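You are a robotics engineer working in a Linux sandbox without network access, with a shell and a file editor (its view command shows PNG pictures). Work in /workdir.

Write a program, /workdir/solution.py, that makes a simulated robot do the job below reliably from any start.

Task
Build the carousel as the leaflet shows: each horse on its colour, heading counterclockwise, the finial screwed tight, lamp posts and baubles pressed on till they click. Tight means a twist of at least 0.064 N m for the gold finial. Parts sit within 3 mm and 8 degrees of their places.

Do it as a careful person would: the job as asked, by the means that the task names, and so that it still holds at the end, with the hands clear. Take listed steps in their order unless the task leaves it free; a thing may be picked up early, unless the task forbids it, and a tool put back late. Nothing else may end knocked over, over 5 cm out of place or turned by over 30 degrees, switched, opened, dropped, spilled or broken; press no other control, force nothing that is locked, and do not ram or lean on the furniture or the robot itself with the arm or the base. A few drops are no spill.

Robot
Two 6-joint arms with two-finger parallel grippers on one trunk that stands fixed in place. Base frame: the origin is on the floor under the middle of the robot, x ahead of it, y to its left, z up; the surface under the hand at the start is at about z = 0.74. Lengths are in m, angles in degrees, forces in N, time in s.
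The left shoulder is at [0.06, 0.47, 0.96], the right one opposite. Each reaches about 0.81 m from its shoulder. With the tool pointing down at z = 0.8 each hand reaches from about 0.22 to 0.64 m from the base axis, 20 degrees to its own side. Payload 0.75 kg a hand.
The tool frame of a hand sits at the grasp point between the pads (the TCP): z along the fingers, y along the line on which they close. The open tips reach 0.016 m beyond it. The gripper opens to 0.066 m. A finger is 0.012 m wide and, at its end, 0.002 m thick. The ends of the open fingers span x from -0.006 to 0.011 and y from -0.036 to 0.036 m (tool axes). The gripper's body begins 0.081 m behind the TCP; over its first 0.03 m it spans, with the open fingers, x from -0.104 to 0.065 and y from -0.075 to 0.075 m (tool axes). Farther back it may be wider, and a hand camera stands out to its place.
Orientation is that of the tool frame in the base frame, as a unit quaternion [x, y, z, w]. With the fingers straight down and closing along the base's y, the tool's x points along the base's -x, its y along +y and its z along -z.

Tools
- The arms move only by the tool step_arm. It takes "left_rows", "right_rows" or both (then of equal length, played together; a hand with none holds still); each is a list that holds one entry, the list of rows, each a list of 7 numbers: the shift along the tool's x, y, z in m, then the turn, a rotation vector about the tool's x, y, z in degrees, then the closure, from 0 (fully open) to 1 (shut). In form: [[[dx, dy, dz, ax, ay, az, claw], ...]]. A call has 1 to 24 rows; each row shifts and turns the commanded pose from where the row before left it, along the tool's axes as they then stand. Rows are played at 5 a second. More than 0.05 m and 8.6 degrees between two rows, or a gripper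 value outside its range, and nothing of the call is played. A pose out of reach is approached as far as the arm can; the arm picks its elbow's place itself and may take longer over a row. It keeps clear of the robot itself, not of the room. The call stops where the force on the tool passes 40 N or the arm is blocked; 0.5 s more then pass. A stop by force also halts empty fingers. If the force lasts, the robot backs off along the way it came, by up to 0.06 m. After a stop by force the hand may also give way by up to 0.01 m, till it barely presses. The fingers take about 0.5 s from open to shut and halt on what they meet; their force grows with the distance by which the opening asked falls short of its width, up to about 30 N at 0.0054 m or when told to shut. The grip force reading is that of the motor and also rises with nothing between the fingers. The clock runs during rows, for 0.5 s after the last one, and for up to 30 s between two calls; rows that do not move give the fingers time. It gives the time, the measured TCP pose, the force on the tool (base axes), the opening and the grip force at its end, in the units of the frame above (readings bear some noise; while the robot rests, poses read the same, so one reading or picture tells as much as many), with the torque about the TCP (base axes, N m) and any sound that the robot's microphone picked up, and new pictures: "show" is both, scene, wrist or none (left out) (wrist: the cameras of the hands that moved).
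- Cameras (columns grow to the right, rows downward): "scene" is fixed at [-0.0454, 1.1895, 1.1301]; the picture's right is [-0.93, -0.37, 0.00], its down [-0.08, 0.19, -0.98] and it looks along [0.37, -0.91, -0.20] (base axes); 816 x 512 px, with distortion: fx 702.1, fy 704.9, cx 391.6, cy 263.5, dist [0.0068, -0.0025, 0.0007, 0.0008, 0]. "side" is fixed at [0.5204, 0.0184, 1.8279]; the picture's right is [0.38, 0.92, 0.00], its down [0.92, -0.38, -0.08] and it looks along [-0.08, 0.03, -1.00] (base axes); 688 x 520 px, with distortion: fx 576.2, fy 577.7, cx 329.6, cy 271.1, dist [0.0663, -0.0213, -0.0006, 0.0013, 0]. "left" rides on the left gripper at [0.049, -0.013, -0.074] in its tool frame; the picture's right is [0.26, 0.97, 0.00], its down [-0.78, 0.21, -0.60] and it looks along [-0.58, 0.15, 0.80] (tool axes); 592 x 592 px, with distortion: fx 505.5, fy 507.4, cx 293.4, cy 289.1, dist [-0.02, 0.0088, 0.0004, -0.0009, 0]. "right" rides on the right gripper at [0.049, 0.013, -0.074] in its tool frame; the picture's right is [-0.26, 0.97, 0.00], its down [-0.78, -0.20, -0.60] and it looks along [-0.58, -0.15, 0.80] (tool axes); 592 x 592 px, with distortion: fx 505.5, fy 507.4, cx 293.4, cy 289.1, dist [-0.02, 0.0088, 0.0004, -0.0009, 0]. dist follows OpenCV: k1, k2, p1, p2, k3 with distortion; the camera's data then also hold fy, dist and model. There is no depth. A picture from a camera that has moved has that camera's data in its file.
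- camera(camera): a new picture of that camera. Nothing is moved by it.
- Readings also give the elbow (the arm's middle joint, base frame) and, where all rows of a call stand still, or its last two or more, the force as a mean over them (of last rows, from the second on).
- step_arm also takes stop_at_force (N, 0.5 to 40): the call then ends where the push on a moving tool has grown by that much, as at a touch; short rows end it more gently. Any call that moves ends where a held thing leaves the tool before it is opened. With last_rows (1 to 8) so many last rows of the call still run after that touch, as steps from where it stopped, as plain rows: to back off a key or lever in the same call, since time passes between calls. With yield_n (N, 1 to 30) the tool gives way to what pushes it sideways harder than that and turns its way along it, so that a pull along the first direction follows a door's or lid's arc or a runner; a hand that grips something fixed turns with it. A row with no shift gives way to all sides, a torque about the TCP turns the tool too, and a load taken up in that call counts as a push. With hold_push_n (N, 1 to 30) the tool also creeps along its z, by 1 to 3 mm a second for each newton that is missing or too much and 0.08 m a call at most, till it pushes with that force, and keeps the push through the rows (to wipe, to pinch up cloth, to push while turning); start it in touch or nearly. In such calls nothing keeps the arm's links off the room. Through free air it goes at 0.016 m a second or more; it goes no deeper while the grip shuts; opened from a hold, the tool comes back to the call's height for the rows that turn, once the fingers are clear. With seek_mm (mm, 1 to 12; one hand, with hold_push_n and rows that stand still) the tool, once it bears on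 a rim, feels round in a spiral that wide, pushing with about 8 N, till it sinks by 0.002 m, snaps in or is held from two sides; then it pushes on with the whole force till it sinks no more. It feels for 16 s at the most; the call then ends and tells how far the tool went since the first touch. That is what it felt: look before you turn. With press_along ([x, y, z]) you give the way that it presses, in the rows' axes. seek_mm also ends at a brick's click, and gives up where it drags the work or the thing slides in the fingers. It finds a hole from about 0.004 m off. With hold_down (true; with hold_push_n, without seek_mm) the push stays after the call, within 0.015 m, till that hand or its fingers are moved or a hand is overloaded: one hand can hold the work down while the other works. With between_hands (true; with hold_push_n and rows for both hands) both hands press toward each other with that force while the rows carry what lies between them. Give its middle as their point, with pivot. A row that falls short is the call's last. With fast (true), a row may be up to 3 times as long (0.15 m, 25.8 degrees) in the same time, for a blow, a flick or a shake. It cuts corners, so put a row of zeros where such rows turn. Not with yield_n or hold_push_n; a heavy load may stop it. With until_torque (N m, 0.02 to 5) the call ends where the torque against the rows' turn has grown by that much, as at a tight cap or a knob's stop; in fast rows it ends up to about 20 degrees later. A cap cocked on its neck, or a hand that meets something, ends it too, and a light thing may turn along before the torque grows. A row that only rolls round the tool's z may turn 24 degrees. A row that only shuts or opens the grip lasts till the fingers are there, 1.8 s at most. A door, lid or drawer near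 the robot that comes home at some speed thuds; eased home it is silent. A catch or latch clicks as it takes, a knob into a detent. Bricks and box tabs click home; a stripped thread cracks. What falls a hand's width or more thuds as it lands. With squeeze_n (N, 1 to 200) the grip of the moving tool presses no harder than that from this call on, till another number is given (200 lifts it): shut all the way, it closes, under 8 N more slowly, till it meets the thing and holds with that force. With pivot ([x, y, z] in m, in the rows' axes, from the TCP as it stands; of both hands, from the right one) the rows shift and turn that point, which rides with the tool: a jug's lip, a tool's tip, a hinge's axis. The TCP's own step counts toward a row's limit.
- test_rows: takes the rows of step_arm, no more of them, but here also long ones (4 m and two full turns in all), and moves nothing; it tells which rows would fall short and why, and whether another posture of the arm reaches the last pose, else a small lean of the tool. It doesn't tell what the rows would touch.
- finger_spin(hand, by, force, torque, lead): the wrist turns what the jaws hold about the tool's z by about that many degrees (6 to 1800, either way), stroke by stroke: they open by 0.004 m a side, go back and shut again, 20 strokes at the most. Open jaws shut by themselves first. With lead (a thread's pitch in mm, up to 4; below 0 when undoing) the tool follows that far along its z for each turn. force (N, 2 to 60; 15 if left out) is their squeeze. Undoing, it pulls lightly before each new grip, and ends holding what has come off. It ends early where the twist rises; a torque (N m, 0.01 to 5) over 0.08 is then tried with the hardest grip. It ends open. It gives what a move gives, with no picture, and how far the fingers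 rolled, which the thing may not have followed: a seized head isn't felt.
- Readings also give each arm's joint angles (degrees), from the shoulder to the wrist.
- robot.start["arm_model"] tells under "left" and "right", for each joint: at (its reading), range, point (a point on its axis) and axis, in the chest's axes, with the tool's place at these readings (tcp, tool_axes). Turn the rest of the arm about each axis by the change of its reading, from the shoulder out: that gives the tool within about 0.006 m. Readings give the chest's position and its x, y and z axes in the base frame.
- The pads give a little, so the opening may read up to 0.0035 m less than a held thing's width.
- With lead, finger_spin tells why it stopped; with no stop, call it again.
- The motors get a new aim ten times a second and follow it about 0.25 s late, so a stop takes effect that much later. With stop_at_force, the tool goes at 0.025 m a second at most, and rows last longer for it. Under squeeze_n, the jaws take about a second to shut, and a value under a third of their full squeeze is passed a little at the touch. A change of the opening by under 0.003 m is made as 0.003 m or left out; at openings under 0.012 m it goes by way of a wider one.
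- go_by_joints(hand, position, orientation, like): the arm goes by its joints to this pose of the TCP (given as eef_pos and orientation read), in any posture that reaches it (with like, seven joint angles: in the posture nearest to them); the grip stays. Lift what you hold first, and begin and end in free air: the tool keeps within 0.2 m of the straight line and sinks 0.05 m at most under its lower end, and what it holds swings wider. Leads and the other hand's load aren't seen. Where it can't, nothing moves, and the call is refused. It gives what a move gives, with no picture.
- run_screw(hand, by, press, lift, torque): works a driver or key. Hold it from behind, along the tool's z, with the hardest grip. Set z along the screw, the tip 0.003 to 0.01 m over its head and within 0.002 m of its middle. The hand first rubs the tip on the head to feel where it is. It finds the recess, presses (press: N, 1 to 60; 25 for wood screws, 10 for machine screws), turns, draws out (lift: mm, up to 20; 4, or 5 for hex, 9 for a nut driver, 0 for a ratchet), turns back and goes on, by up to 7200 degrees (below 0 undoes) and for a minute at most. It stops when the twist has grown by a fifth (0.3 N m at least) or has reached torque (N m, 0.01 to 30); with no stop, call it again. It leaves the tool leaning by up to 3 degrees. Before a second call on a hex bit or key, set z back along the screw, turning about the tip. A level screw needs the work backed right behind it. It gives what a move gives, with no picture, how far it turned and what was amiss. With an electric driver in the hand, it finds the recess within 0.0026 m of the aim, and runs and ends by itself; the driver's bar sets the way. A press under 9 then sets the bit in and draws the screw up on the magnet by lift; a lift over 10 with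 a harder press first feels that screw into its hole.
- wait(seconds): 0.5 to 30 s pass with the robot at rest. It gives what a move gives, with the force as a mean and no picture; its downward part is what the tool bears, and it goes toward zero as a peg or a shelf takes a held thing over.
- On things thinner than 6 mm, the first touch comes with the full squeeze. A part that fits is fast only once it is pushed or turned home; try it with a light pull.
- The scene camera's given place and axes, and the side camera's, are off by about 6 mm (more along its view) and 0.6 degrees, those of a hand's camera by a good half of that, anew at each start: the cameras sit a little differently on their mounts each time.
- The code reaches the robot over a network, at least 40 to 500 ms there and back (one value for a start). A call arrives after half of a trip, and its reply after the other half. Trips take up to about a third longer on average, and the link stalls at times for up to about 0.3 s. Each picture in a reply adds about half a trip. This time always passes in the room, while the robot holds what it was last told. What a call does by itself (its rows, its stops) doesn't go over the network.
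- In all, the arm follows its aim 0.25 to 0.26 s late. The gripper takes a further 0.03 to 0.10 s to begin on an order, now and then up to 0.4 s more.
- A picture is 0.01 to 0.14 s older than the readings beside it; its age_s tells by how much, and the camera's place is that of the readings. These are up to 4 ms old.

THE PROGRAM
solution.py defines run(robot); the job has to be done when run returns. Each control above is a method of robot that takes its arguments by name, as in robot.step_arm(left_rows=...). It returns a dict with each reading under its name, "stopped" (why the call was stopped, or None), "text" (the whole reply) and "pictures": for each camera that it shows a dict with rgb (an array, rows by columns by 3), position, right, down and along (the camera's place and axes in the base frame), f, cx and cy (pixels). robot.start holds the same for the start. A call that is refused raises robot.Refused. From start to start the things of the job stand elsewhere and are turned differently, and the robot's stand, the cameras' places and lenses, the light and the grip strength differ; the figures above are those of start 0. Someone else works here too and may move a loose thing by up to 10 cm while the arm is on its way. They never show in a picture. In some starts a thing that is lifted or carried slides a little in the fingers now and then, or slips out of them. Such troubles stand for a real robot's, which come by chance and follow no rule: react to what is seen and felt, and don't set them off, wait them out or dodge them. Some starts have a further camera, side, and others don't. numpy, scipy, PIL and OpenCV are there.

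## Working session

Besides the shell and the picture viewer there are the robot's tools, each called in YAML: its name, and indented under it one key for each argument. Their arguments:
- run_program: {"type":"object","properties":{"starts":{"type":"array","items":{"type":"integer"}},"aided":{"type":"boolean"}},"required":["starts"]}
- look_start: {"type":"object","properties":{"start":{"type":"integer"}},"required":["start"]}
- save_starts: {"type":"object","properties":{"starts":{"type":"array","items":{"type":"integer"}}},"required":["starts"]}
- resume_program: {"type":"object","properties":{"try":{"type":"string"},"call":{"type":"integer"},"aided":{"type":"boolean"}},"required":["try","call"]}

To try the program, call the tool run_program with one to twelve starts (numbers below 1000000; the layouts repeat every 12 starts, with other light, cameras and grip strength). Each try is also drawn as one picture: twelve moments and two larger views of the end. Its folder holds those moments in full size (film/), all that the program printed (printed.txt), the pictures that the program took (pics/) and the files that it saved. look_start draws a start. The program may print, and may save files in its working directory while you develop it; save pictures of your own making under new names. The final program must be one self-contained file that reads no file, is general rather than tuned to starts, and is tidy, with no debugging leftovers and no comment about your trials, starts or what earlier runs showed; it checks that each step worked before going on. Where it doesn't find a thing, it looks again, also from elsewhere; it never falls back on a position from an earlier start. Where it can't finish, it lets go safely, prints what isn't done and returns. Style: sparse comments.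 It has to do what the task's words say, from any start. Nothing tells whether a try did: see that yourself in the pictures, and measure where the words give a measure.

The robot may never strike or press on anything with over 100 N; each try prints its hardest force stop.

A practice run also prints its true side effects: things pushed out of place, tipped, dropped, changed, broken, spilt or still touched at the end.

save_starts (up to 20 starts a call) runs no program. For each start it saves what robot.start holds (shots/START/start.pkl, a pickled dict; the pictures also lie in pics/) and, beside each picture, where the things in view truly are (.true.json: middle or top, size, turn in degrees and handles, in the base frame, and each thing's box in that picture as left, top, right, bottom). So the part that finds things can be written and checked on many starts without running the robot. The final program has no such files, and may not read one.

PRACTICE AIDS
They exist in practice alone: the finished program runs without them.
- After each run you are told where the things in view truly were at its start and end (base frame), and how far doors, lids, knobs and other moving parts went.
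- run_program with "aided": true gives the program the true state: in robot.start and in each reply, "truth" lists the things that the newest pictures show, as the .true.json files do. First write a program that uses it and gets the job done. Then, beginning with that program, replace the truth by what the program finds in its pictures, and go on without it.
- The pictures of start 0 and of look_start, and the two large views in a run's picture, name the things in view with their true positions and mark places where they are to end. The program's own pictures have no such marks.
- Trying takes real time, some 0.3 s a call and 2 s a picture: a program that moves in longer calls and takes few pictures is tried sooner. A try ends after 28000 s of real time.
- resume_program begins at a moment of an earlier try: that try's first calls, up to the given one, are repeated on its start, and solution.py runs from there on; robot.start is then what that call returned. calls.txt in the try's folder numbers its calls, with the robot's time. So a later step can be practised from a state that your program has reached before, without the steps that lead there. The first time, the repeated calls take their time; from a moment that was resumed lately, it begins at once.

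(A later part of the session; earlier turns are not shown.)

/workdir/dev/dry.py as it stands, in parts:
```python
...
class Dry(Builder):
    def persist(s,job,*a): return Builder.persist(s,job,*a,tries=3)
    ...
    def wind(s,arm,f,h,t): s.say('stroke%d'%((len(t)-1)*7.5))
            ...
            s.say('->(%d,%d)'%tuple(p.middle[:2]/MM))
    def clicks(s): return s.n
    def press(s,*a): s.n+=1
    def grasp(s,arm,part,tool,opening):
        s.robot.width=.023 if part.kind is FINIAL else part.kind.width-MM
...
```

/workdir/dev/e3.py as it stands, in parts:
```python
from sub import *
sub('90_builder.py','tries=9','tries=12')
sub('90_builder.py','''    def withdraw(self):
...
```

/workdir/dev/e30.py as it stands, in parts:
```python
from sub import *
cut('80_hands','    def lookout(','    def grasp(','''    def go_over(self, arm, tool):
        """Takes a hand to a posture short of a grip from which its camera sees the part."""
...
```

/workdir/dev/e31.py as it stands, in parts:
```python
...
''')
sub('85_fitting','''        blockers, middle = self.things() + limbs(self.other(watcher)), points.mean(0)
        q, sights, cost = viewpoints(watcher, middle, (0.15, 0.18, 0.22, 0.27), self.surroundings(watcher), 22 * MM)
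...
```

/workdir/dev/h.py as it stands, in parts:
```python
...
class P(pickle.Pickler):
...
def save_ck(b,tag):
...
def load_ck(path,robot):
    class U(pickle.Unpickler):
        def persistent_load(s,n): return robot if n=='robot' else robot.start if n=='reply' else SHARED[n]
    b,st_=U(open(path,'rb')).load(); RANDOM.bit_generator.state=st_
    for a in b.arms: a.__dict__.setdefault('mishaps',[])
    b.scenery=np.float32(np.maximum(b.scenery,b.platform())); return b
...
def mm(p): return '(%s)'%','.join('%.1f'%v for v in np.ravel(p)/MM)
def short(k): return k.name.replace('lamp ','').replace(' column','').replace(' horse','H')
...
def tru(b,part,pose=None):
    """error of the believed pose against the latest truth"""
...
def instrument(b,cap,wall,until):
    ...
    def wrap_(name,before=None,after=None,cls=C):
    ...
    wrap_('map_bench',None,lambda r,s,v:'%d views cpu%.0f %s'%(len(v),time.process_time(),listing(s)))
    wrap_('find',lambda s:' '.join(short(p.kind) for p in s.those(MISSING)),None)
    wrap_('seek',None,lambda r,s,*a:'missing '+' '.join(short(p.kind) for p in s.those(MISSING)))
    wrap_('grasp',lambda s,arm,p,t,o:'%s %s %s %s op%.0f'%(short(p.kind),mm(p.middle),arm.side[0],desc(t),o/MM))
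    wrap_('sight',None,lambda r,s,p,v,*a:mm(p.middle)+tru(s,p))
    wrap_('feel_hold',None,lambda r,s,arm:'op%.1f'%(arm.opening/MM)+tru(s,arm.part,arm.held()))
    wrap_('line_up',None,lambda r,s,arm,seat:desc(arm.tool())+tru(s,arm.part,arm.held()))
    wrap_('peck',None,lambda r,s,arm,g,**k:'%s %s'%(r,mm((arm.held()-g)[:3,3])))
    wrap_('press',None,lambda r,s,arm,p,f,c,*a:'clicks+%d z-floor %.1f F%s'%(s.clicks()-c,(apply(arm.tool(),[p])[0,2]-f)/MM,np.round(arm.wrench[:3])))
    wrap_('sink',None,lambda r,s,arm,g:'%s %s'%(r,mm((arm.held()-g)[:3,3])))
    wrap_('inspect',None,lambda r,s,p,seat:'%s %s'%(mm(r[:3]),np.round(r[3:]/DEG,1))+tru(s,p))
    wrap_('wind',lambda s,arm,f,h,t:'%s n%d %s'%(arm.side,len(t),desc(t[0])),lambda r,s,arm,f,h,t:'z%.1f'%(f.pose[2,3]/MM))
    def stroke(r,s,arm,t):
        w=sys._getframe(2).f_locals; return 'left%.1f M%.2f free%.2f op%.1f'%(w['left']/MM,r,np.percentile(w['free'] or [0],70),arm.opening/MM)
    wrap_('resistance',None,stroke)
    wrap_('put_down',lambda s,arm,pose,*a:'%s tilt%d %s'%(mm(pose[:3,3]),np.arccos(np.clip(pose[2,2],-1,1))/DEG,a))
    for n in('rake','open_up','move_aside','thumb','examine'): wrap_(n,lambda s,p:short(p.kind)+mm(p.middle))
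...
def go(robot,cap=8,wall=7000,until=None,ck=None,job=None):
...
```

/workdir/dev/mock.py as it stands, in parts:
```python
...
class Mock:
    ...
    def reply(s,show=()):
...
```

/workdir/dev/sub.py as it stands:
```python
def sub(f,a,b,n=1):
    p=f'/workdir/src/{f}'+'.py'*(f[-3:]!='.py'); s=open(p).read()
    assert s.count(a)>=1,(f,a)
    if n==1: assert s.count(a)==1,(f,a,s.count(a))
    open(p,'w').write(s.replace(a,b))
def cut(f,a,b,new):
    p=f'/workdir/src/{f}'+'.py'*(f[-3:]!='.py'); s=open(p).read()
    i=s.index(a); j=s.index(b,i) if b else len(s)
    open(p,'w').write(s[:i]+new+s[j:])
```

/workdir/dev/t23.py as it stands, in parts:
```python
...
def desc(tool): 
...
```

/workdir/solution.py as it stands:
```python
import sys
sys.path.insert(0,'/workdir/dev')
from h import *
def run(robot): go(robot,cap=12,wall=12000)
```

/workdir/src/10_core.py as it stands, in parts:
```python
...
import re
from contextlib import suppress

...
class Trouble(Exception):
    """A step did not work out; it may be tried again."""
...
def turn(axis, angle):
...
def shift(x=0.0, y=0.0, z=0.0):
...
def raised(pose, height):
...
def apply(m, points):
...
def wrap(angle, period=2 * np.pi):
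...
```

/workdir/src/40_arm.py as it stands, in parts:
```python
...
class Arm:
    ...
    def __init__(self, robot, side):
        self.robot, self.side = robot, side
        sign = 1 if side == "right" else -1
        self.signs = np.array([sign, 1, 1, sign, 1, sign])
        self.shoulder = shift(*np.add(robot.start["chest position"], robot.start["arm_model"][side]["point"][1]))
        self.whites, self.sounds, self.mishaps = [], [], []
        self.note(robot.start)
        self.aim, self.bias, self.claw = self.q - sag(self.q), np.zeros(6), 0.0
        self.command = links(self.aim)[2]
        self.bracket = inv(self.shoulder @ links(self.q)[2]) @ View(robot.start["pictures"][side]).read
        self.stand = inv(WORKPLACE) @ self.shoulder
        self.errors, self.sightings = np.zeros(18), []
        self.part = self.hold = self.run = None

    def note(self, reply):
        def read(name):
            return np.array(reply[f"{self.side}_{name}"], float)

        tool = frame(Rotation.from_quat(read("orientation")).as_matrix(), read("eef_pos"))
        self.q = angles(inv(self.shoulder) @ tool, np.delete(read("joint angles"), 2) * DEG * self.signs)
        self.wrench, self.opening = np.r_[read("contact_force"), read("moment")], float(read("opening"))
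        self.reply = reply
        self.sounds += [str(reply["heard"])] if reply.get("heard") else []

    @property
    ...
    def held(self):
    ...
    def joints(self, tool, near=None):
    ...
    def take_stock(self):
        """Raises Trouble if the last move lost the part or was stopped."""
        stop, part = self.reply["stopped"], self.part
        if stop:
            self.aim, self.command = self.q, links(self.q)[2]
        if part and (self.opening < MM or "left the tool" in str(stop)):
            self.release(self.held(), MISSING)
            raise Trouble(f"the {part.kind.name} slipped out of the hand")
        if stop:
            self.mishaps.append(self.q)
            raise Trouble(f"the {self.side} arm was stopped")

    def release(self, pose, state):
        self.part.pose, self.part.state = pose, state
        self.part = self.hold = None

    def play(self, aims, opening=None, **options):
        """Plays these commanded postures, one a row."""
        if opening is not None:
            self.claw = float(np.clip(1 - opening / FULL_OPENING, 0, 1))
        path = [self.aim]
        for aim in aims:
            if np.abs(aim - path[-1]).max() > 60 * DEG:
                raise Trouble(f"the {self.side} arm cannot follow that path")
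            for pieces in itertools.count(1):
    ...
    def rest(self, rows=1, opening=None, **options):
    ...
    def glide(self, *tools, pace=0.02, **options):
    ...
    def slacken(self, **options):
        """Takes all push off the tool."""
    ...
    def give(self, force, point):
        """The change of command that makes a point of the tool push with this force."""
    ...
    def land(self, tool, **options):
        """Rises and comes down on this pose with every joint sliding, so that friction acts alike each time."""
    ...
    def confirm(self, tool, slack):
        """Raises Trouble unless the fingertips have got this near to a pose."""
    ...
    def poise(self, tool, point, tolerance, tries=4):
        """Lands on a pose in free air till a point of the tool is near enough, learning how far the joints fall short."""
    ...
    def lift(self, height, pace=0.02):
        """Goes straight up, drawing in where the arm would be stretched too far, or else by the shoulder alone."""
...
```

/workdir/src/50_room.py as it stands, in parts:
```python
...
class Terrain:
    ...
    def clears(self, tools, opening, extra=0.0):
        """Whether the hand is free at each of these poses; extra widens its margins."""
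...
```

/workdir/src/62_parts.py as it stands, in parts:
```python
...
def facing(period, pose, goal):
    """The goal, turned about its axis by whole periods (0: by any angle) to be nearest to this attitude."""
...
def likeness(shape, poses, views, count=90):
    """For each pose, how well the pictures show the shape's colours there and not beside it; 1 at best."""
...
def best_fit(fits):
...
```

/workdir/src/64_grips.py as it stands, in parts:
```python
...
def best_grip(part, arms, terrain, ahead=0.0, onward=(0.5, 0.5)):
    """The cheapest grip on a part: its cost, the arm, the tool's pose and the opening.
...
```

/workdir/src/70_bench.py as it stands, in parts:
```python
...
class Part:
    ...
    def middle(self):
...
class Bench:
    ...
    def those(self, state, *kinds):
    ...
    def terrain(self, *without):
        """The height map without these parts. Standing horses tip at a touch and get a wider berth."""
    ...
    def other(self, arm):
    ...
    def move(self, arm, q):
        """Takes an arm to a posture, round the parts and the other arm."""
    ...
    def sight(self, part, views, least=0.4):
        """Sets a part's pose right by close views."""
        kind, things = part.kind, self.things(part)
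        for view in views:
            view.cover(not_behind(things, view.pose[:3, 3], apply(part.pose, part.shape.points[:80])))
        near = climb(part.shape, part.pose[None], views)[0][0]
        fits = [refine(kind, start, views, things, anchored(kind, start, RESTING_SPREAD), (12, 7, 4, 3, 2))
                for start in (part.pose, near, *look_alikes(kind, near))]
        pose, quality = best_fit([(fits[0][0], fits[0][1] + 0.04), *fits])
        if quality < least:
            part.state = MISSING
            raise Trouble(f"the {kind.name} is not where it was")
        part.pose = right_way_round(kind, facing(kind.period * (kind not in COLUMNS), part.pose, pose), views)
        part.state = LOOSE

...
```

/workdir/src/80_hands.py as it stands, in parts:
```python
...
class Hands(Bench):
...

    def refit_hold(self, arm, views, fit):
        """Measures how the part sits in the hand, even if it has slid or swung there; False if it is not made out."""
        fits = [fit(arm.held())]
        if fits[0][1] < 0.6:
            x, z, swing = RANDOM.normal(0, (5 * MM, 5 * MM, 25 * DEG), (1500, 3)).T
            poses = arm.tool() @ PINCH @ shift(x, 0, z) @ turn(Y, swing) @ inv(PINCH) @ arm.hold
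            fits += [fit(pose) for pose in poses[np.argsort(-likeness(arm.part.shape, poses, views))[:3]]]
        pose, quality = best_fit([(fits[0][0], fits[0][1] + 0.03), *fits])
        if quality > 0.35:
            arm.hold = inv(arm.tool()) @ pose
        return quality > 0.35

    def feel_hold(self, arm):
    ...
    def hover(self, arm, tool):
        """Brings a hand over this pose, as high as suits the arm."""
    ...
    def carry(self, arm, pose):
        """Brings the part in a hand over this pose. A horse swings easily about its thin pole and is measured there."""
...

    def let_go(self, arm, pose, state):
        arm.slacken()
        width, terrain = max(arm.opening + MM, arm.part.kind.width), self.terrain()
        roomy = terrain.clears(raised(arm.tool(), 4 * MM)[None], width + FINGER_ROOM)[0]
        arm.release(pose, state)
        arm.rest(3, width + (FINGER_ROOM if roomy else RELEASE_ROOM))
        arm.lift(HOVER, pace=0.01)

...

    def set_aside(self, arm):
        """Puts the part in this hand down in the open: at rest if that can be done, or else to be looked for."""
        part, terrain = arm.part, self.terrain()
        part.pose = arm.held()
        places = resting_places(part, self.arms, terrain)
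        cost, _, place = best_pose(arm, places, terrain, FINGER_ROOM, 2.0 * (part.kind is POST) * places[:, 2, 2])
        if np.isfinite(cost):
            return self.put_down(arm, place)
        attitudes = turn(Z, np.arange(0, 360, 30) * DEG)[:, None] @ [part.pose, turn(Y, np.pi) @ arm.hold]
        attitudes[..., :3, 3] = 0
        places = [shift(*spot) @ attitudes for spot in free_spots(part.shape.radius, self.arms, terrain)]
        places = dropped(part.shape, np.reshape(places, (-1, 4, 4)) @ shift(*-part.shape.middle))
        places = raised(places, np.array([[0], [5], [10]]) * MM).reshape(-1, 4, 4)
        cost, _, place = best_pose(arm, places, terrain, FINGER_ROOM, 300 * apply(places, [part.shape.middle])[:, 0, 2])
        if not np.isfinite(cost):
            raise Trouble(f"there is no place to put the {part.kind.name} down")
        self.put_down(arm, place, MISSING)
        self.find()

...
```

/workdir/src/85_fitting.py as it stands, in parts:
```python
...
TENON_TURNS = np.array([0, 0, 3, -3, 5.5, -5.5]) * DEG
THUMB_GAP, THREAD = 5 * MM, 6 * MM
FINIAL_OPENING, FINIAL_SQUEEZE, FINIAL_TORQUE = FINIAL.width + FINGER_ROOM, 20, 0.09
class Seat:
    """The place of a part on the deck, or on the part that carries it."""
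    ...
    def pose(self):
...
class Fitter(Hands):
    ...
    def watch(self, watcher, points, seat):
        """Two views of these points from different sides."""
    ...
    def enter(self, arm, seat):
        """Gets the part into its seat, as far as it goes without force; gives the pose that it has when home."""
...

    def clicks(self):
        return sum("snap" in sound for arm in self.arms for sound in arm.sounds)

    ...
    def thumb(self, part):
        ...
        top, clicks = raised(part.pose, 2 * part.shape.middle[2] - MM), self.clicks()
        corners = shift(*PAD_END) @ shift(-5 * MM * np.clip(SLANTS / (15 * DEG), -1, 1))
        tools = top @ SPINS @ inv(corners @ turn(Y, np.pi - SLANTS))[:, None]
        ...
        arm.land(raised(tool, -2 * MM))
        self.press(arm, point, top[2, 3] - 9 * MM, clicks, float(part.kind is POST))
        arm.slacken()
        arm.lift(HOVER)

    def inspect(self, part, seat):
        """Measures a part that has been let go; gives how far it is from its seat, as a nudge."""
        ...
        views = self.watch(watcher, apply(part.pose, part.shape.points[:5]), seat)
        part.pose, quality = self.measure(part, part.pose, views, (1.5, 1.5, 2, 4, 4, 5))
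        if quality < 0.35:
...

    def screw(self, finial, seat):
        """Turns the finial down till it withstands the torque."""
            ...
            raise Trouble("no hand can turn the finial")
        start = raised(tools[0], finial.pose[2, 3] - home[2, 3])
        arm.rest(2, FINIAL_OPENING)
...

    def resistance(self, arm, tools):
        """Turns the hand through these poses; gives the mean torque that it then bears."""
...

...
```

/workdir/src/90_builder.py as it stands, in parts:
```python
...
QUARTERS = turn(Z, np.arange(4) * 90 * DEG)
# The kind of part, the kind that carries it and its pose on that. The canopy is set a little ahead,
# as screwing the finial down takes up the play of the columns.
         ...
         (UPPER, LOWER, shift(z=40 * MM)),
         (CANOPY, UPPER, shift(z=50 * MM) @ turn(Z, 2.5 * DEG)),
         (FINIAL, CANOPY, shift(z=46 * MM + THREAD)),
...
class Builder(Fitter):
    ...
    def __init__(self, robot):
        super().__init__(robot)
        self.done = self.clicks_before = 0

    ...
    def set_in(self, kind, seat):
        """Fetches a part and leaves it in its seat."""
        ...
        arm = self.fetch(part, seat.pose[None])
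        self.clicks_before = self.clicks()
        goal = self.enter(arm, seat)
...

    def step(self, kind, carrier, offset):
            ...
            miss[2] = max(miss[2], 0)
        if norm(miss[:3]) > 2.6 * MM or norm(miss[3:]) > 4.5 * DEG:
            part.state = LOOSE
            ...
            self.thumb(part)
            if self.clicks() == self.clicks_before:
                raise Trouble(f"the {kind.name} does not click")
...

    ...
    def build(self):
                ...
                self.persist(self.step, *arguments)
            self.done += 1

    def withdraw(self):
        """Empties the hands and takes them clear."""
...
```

View /workdir/runs/032_start128/film.png

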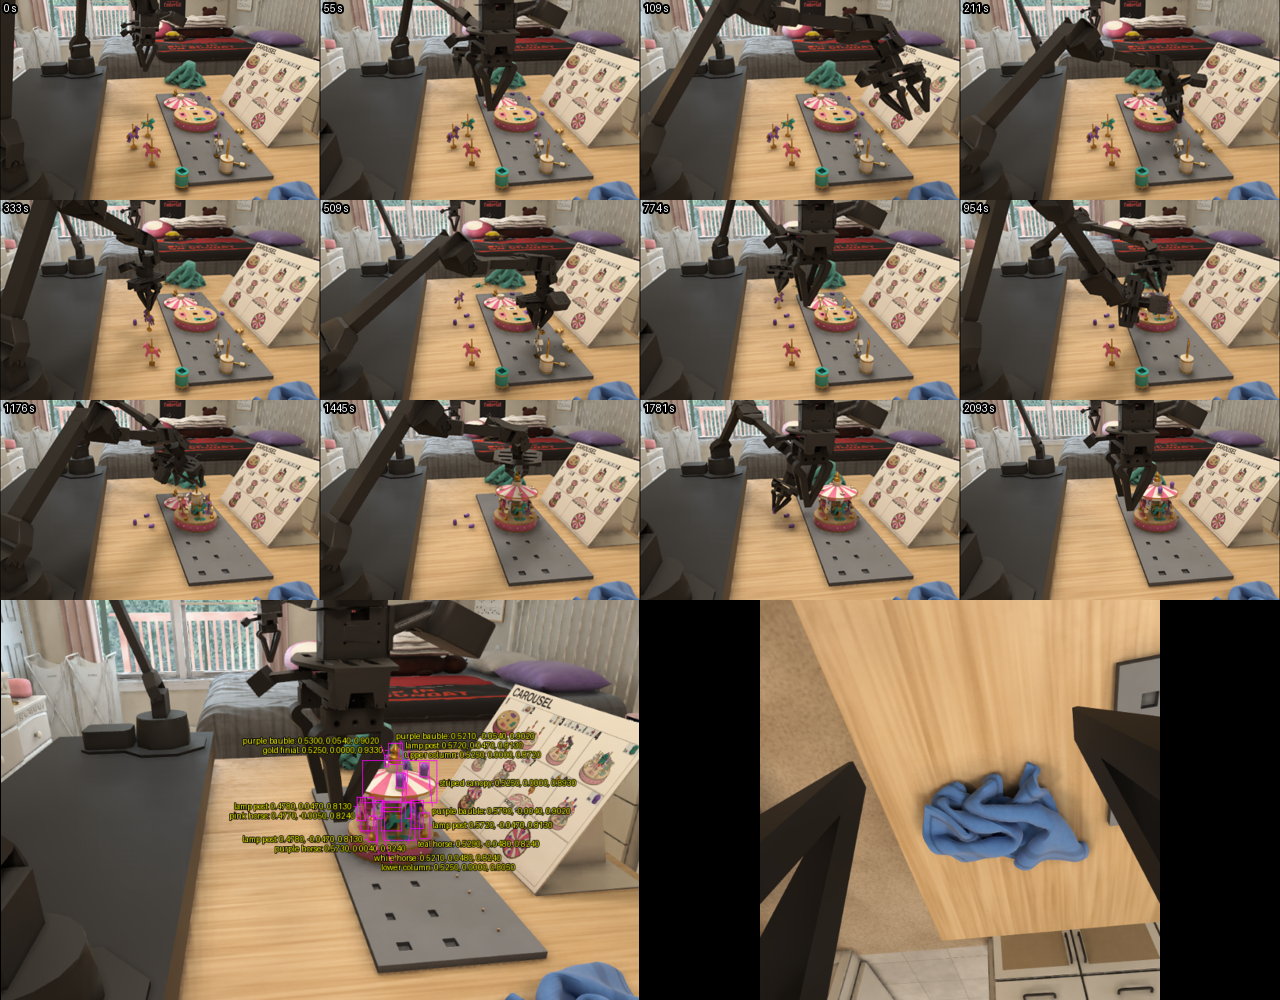

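```bash
cd /workdir/dev; cat > e2.py <<'E'
from sub import *
sub('10_core','from contextlib import suppress','from contextlib import contextmanager, suppress')
sub('40_arm','''        self.whites, self.sounds, self.mishaps = [], [], []
''','''        self.whites, self.mishaps, self.clicked = [], [], False
''')
sub('40_arm','''        self.sounds += [str(reply["heard"])] if reply.get("heard") else []
''','''        self.clicked |= "snap" in str(reply.get("heard"))
''')
sub('40_arm','''            self.release(self.held(), MISSING)
''','''            part.pose, part.state, self.part = self.held(), MISSING, None
''')
cut('40_arm','    def release(self','    def play(','')
cut('80_hands','    def refit_hold(','        pose, quality = best_fit([(fits[0][0]','''    def refit_hold(self, arm, views, fit):
        """Measures how the part sits in the hand, even if it has slid or swung there or is held end for end.

        False if it is not made out."""
        bulk = BULKS.get(arm.part.kind)
        ways = np.array([arm.hold] if bulk is None else [arm.hold, arm.hold @ bulk @ turn(X, np.pi) @ inv(bulk)])
        fits = [fit(pose) for pose in arm.tool() @ ways]
        if best_fit(fits)[1] < 0.6:
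            x, z, swing = RANDOM.normal(0, (5 * MM, 5 * MM, 25 * DEG * len(ways)), (1500, 3)).T
            poses = arm.tool() @ PINCH @ shift(x, 0, z) @ turn(Y, swing) @ inv(PINCH) @ RANDOM.choice(ways, len(x))
            fits += [fit(pose) for pose in poses[np.argsort(-likeness(arm.part.shape, poses, views))[:3]]]
''')
cut('80_hands','    def let_go(','    def set_aside(','''    def let_go(self, arm, part, pose, state):
        part.pose, part.state, arm.part = pose, state, None
        with suppress(Trouble):
            arm.slacken()
        width = max(arm.opening + MM, part.kind.width)
        roomy = self.terrain(part).clears(raised(arm.tool(), 4 * MM)[None], width + FINGER_ROOM)[0]
        arm.rest(3, width + (FINGER_ROOM if roomy else RELEASE_ROOM))
        arm.lift(HOVER, pace=0.01)

    def put_down(self, arm, pose, state=LOOSE):
        self.carry(arm, pose)
        tool = pose @ inv(arm.hold)
        arm.poise(raised(tool, 7 * MM), PAD_END, 2 * MM, 2)
        arm.land(raised(tool, -3 * MM))
        arm.confirm(raised(tool, -MM), 10 * MM)
        self.let_go(arm, arm.part, pose, state)

''')
cut('85_fitting','    def clicks(self','        corners = shift','''    def clicked(self):
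        return any(arm.clicked for arm in self.arms)

    def press(self, arm, point, floor, forces, centring):
        """Presses with a point of the tool, force after force, till there is a click or it sinks to the place `floor`.

        `centring` is the share of its sideways drift that is made good each time, so that a tall part does not jam."""
        aim = arm.aim
        with suppress(Trouble):
            for force in forces:
                offset = apply(arm.tool(), [point])[0] - floor
                if self.clicked() or offset[2] < 0:
                    break
                aim = aim + centring * (arm.joints(shift(*-offset[:2]) @ arm.tool(), arm.q) - arm.q)
                arm.play([aim + arm.give(force * DOWN, point)] * 2)

    def thumb(self, part):
        """Presses a part home with the fingertips on its top."""
        top = raised(part.pose, 2 * part.shape.middle[2] - MM)
''')
sub('85_fitting','''        self.press(arm, point, top[2, 3] - 9 * MM, clicks, float(part.kind is POST))
''','''        self.press(arm, point, top[:3, 3] + 9 * MM * DOWN, THUMB_FORCES, 1.0 * (part.kind is POST))
''')
sub('85_fitting','''THUMB_GAP, THREAD''','''PINCH_FORCES, THUMB_FORCES = (6, 9, 12, 15, 18, 18), np.minimum(np.arange(6, 48, 3), 28)
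THUMB_GAP, THREAD''')
cut('85_fitting','    def inspect(','        part.pose, quality','''    def view_of(self, part, seat):
        watcher = max(self.arms, key=lambda arm: norm(arm.tool()[:2, 3] - part.pose[:2, 3]))
        return self.watch(watcher, apply(part.pose, part.shape.points[:5]), seat)

    def inspect(self, part, seat):
        """Measures a part that has been let go; gives how far it is from its seat, as a nudge."""
        views = self.view_of(part, seat)
''')
sub('85_fitting','''    def screw(self''','''    @contextmanager
    def astride(self, arm, tool, opening):
        """Brings the open fingers down about a fitted part, and afterwards takes them off it whatever has happened."""
        arm.rest(2, opening)
        self.hover(arm, tool)
        arm.poise(raised(tool, 8 * MM), PAD_END, 1.5 * MM, 3)
        arm.land(tool)
        arm.confirm(tool, 3 * MM)
        try:
            yield
        finally:
            arm.rest(2, opening, squeeze_n=200)
            arm.lift(HOVER)

    def true_up(self, lead, tolerance):
        """Turns the canopy lightly by its hub till it is square with the deck, but for this lead."""
        canopy = self.those(FITTED, CANOPY)[0]
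        for _ in range(3):
            self.view_of(canopy, Seat(np.eye(4), canopy))
            angle = wrap(lead - np.arctan2(*canopy.pose[1::-1, 0]), CANOPY.period)
            if abs(angle) < tolerance:
                break
            cost, arm, tool, opening = best_grip(canopy, self.arms, self.terrain(canopy), SLANT_COSTS[:, None])
            if not np.isfinite(cost):
                raise Trouble("no hand gets at the canopy's hub")
            with self.astride(arm, tool, opening):
                arm.rest(8, 0, squeeze_n=5)
                arm.glide(canopy.pose @ turn(Z, angle) @ inv(canopy.pose) @ tool)
            canopy.pose = canopy.pose @ turn(Z, angle)

    def screw(self''')
cut('85_fitting','        start = raised(tools[0], finial','    def resistance','''        with self.astride(arm, raised(tools[0], finial.pose[2, 3] - home[2, 3]), FINIAL_OPENING):
            self.wind(arm, finial, home, tools)

''')
cut('90_builder','# The kind of part, the kind','STEPS =','''# The canopy is set a little ahead, as screwing the finial down takes it along.
CANOPY_LEAD = 2.5 * DEG
# The kind of part, the kind that carries it and its pose on that.
''')
sub('90_builder','turn(Z, 2.5 * DEG)','turn(Z, CANOPY_LEAD)')
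sub('90_builder','self.done = self.clicks_before = 0','self.done = 0')
cut('90_builder','        self.clicks_before = self.clicks()','        if norm(miss[:3])','''        arm.clicked = self.other(arm).clicked = False
        goal = self.enter(arm, seat)
        if kind in (POST, BAUBLE):
            with suppress(NoWay):
                self.move(self.other(arm), PARKED)
            self.press(arm, arm.hold[:3, 3], goal[:3, 3] + (3 if kind is POST else 6) * MM * DOWN, PINCH_FORCES,
                       0.6 * (kind is POST))
        self.let_go(arm, part, facing(kind.period, goal, seat.pose), FITTED)
        return part

    def step(self, kind, carrier, offset):
        """Does one step of the leaflet, or what is left of it, and checks it."""
        if kind is FINIAL:
            self.true_up(CANOPY_LEAD, 3 * DEG)
        seat = Seat(offset, carrier and self.those(FITTED, carrier)[0])
        there = [part for part in self.those(FITTED, kind) if norm((part.pose - seat.pose)[:3, 3]) < 0.02]
        part = there[0] if there else self.set_in(kind, seat)
        if kind in (POST, BAUBLE) and self.clicked():
            return
        miss = self.inspect(part, seat)
        if kind is CANOPY:
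            miss[5] = 0
        if kind is FINIAL:
            miss[2] = max(miss[2], 0)
''')
sub('90_builder','if self.clicks() == self.clicks_before:','if not self.clicked():')
sub('90_builder','''            self.done += 1
''','''            self.done += 1
        self.persist(self.true_up, 0, 2 * DEG)
''')
E
python3 e2.py; grep -n "release(\|\.hold = None\|let_go" ../src/*.py
python3 - <<'E'
import re
s=open('/workdir/dev/h.py').read()
s=s.replace("lambda r,s,arm,p,f,c,*a:'clicks+%d z-floor %.1f F%s'%(s.clicks()-c,(apply(arm.tool(),[p])[0,2]-f)/MM,np.round(arm.wrench[:3])))","lambda r,s,arm,p,f,*a:'clicks+%d z-floor %.1f F%s xy%s'%(s.clicked(),(apply(arm.tool(),[p])[0,2]-f[2])/MM,np.round(arm.wrench[:3]),mm((apply(arm.tool(),[p])[0]-f)[:2])))\n    wrap_('view_of',None,lambda r,s,p,seat:short(p.kind)+tru(s,p)*(p.kind is CANOPY))\n    wrap_('true_up',lambda s,*a:'ck=%.1f'%save_ck(s,'')); wrap_('astride',lambda s,arm,t,o:arm.side+' '+desc(t))")
s=s.replace("    for a in b.arms: a.__dict__.setdefault('mishaps',[])","    for a in b.arms: a.__dict__.setdefault('mishaps',[]); a.__dict__.setdefault('clicked',False)")
open('/workdir/dev/h.py','w').write(s)
s=open('/workdir/dev/dry.py').read()
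s=s.replace("    def clicks(s): return s.n\n    def press(s,*a): s.n+=1\n","    def press(s,arm,*a): arm.clicked=True\n")
open('/workdir/dev/dry.py','w').write(s)
E
unset SRC; (python3 dry.py 2 & python3 dry.py 4; wait) 2>&1 | tail -20
```

```text
../src/80_hands.py:122:    def let_go(self, arm, part, pose, state):
../src/80_hands.py:137:        self.let_go(arm, arm.part, pose, state)
../src/90_builder.py:137:        self.let_go(arm, part, facing(kind.period, goal, seat.pose), FITTED)
2 done 16 cpu 55 sim 1144 calls 666 ba:l25 v ba:l22 _ lapo:r49 v lapo:l15 =14 lapo:r35 _ lapo:r16 =74 lapo:l36 =54 lapo:r40 ? ->(-244,-57) lapo:r0 _ lapo:r49 =40 puho:l25 =24 whho:l15 =14 teho:l25 =24 piho:r46 =47 loco:r43 v loco:l15 =15 upco:r47 =46 ca:l25 =24 fi:l38 =46 stroke142 ba:l7 =75 ba:l25 =24 ba:l15 =15 ba:l44 =40 
4 done 16 cpu 67 sim 1136 calls 659 ba:l31 _ ba:l35 _ lapo:r0 _ lapo:l49 =40 lapo:r14 _ lapo:r36 =54 lapo:r29 =61 lapo:r29 ? ->(-178,-153) lapo:r36 =54 puho:r15 v puho:r40 =40 whho:r39 =40 teho:r24 =25 piho:r25 =25 loco:r33 =32 upco:r32 =32 ca:l39 =40 fi:l52 =33 stroke90 ba:l49 =33 ba:l28 =53 ba:l29 =53 ba:l36 =46 
```

```bash
cd /workdir; cat > dev/stub_full.py <<'E'
import sys,os
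sys.path.insert(0,'/workdir/dev')
from h import *
def run(robot):
    s=int(os.getcwd().split('start')[-1])
    if s in (132,135,136): STEPS[10]=(CANOPY,UPPER,shift(z=50*MM)@turn(Z,(14 if s%2 else -9)*DEG))
    go(robot,cap=20,wall=12000)
E
cp dev/stub_full.py solution.py
cp -r src src_bak14
```

```text
(no output)
```

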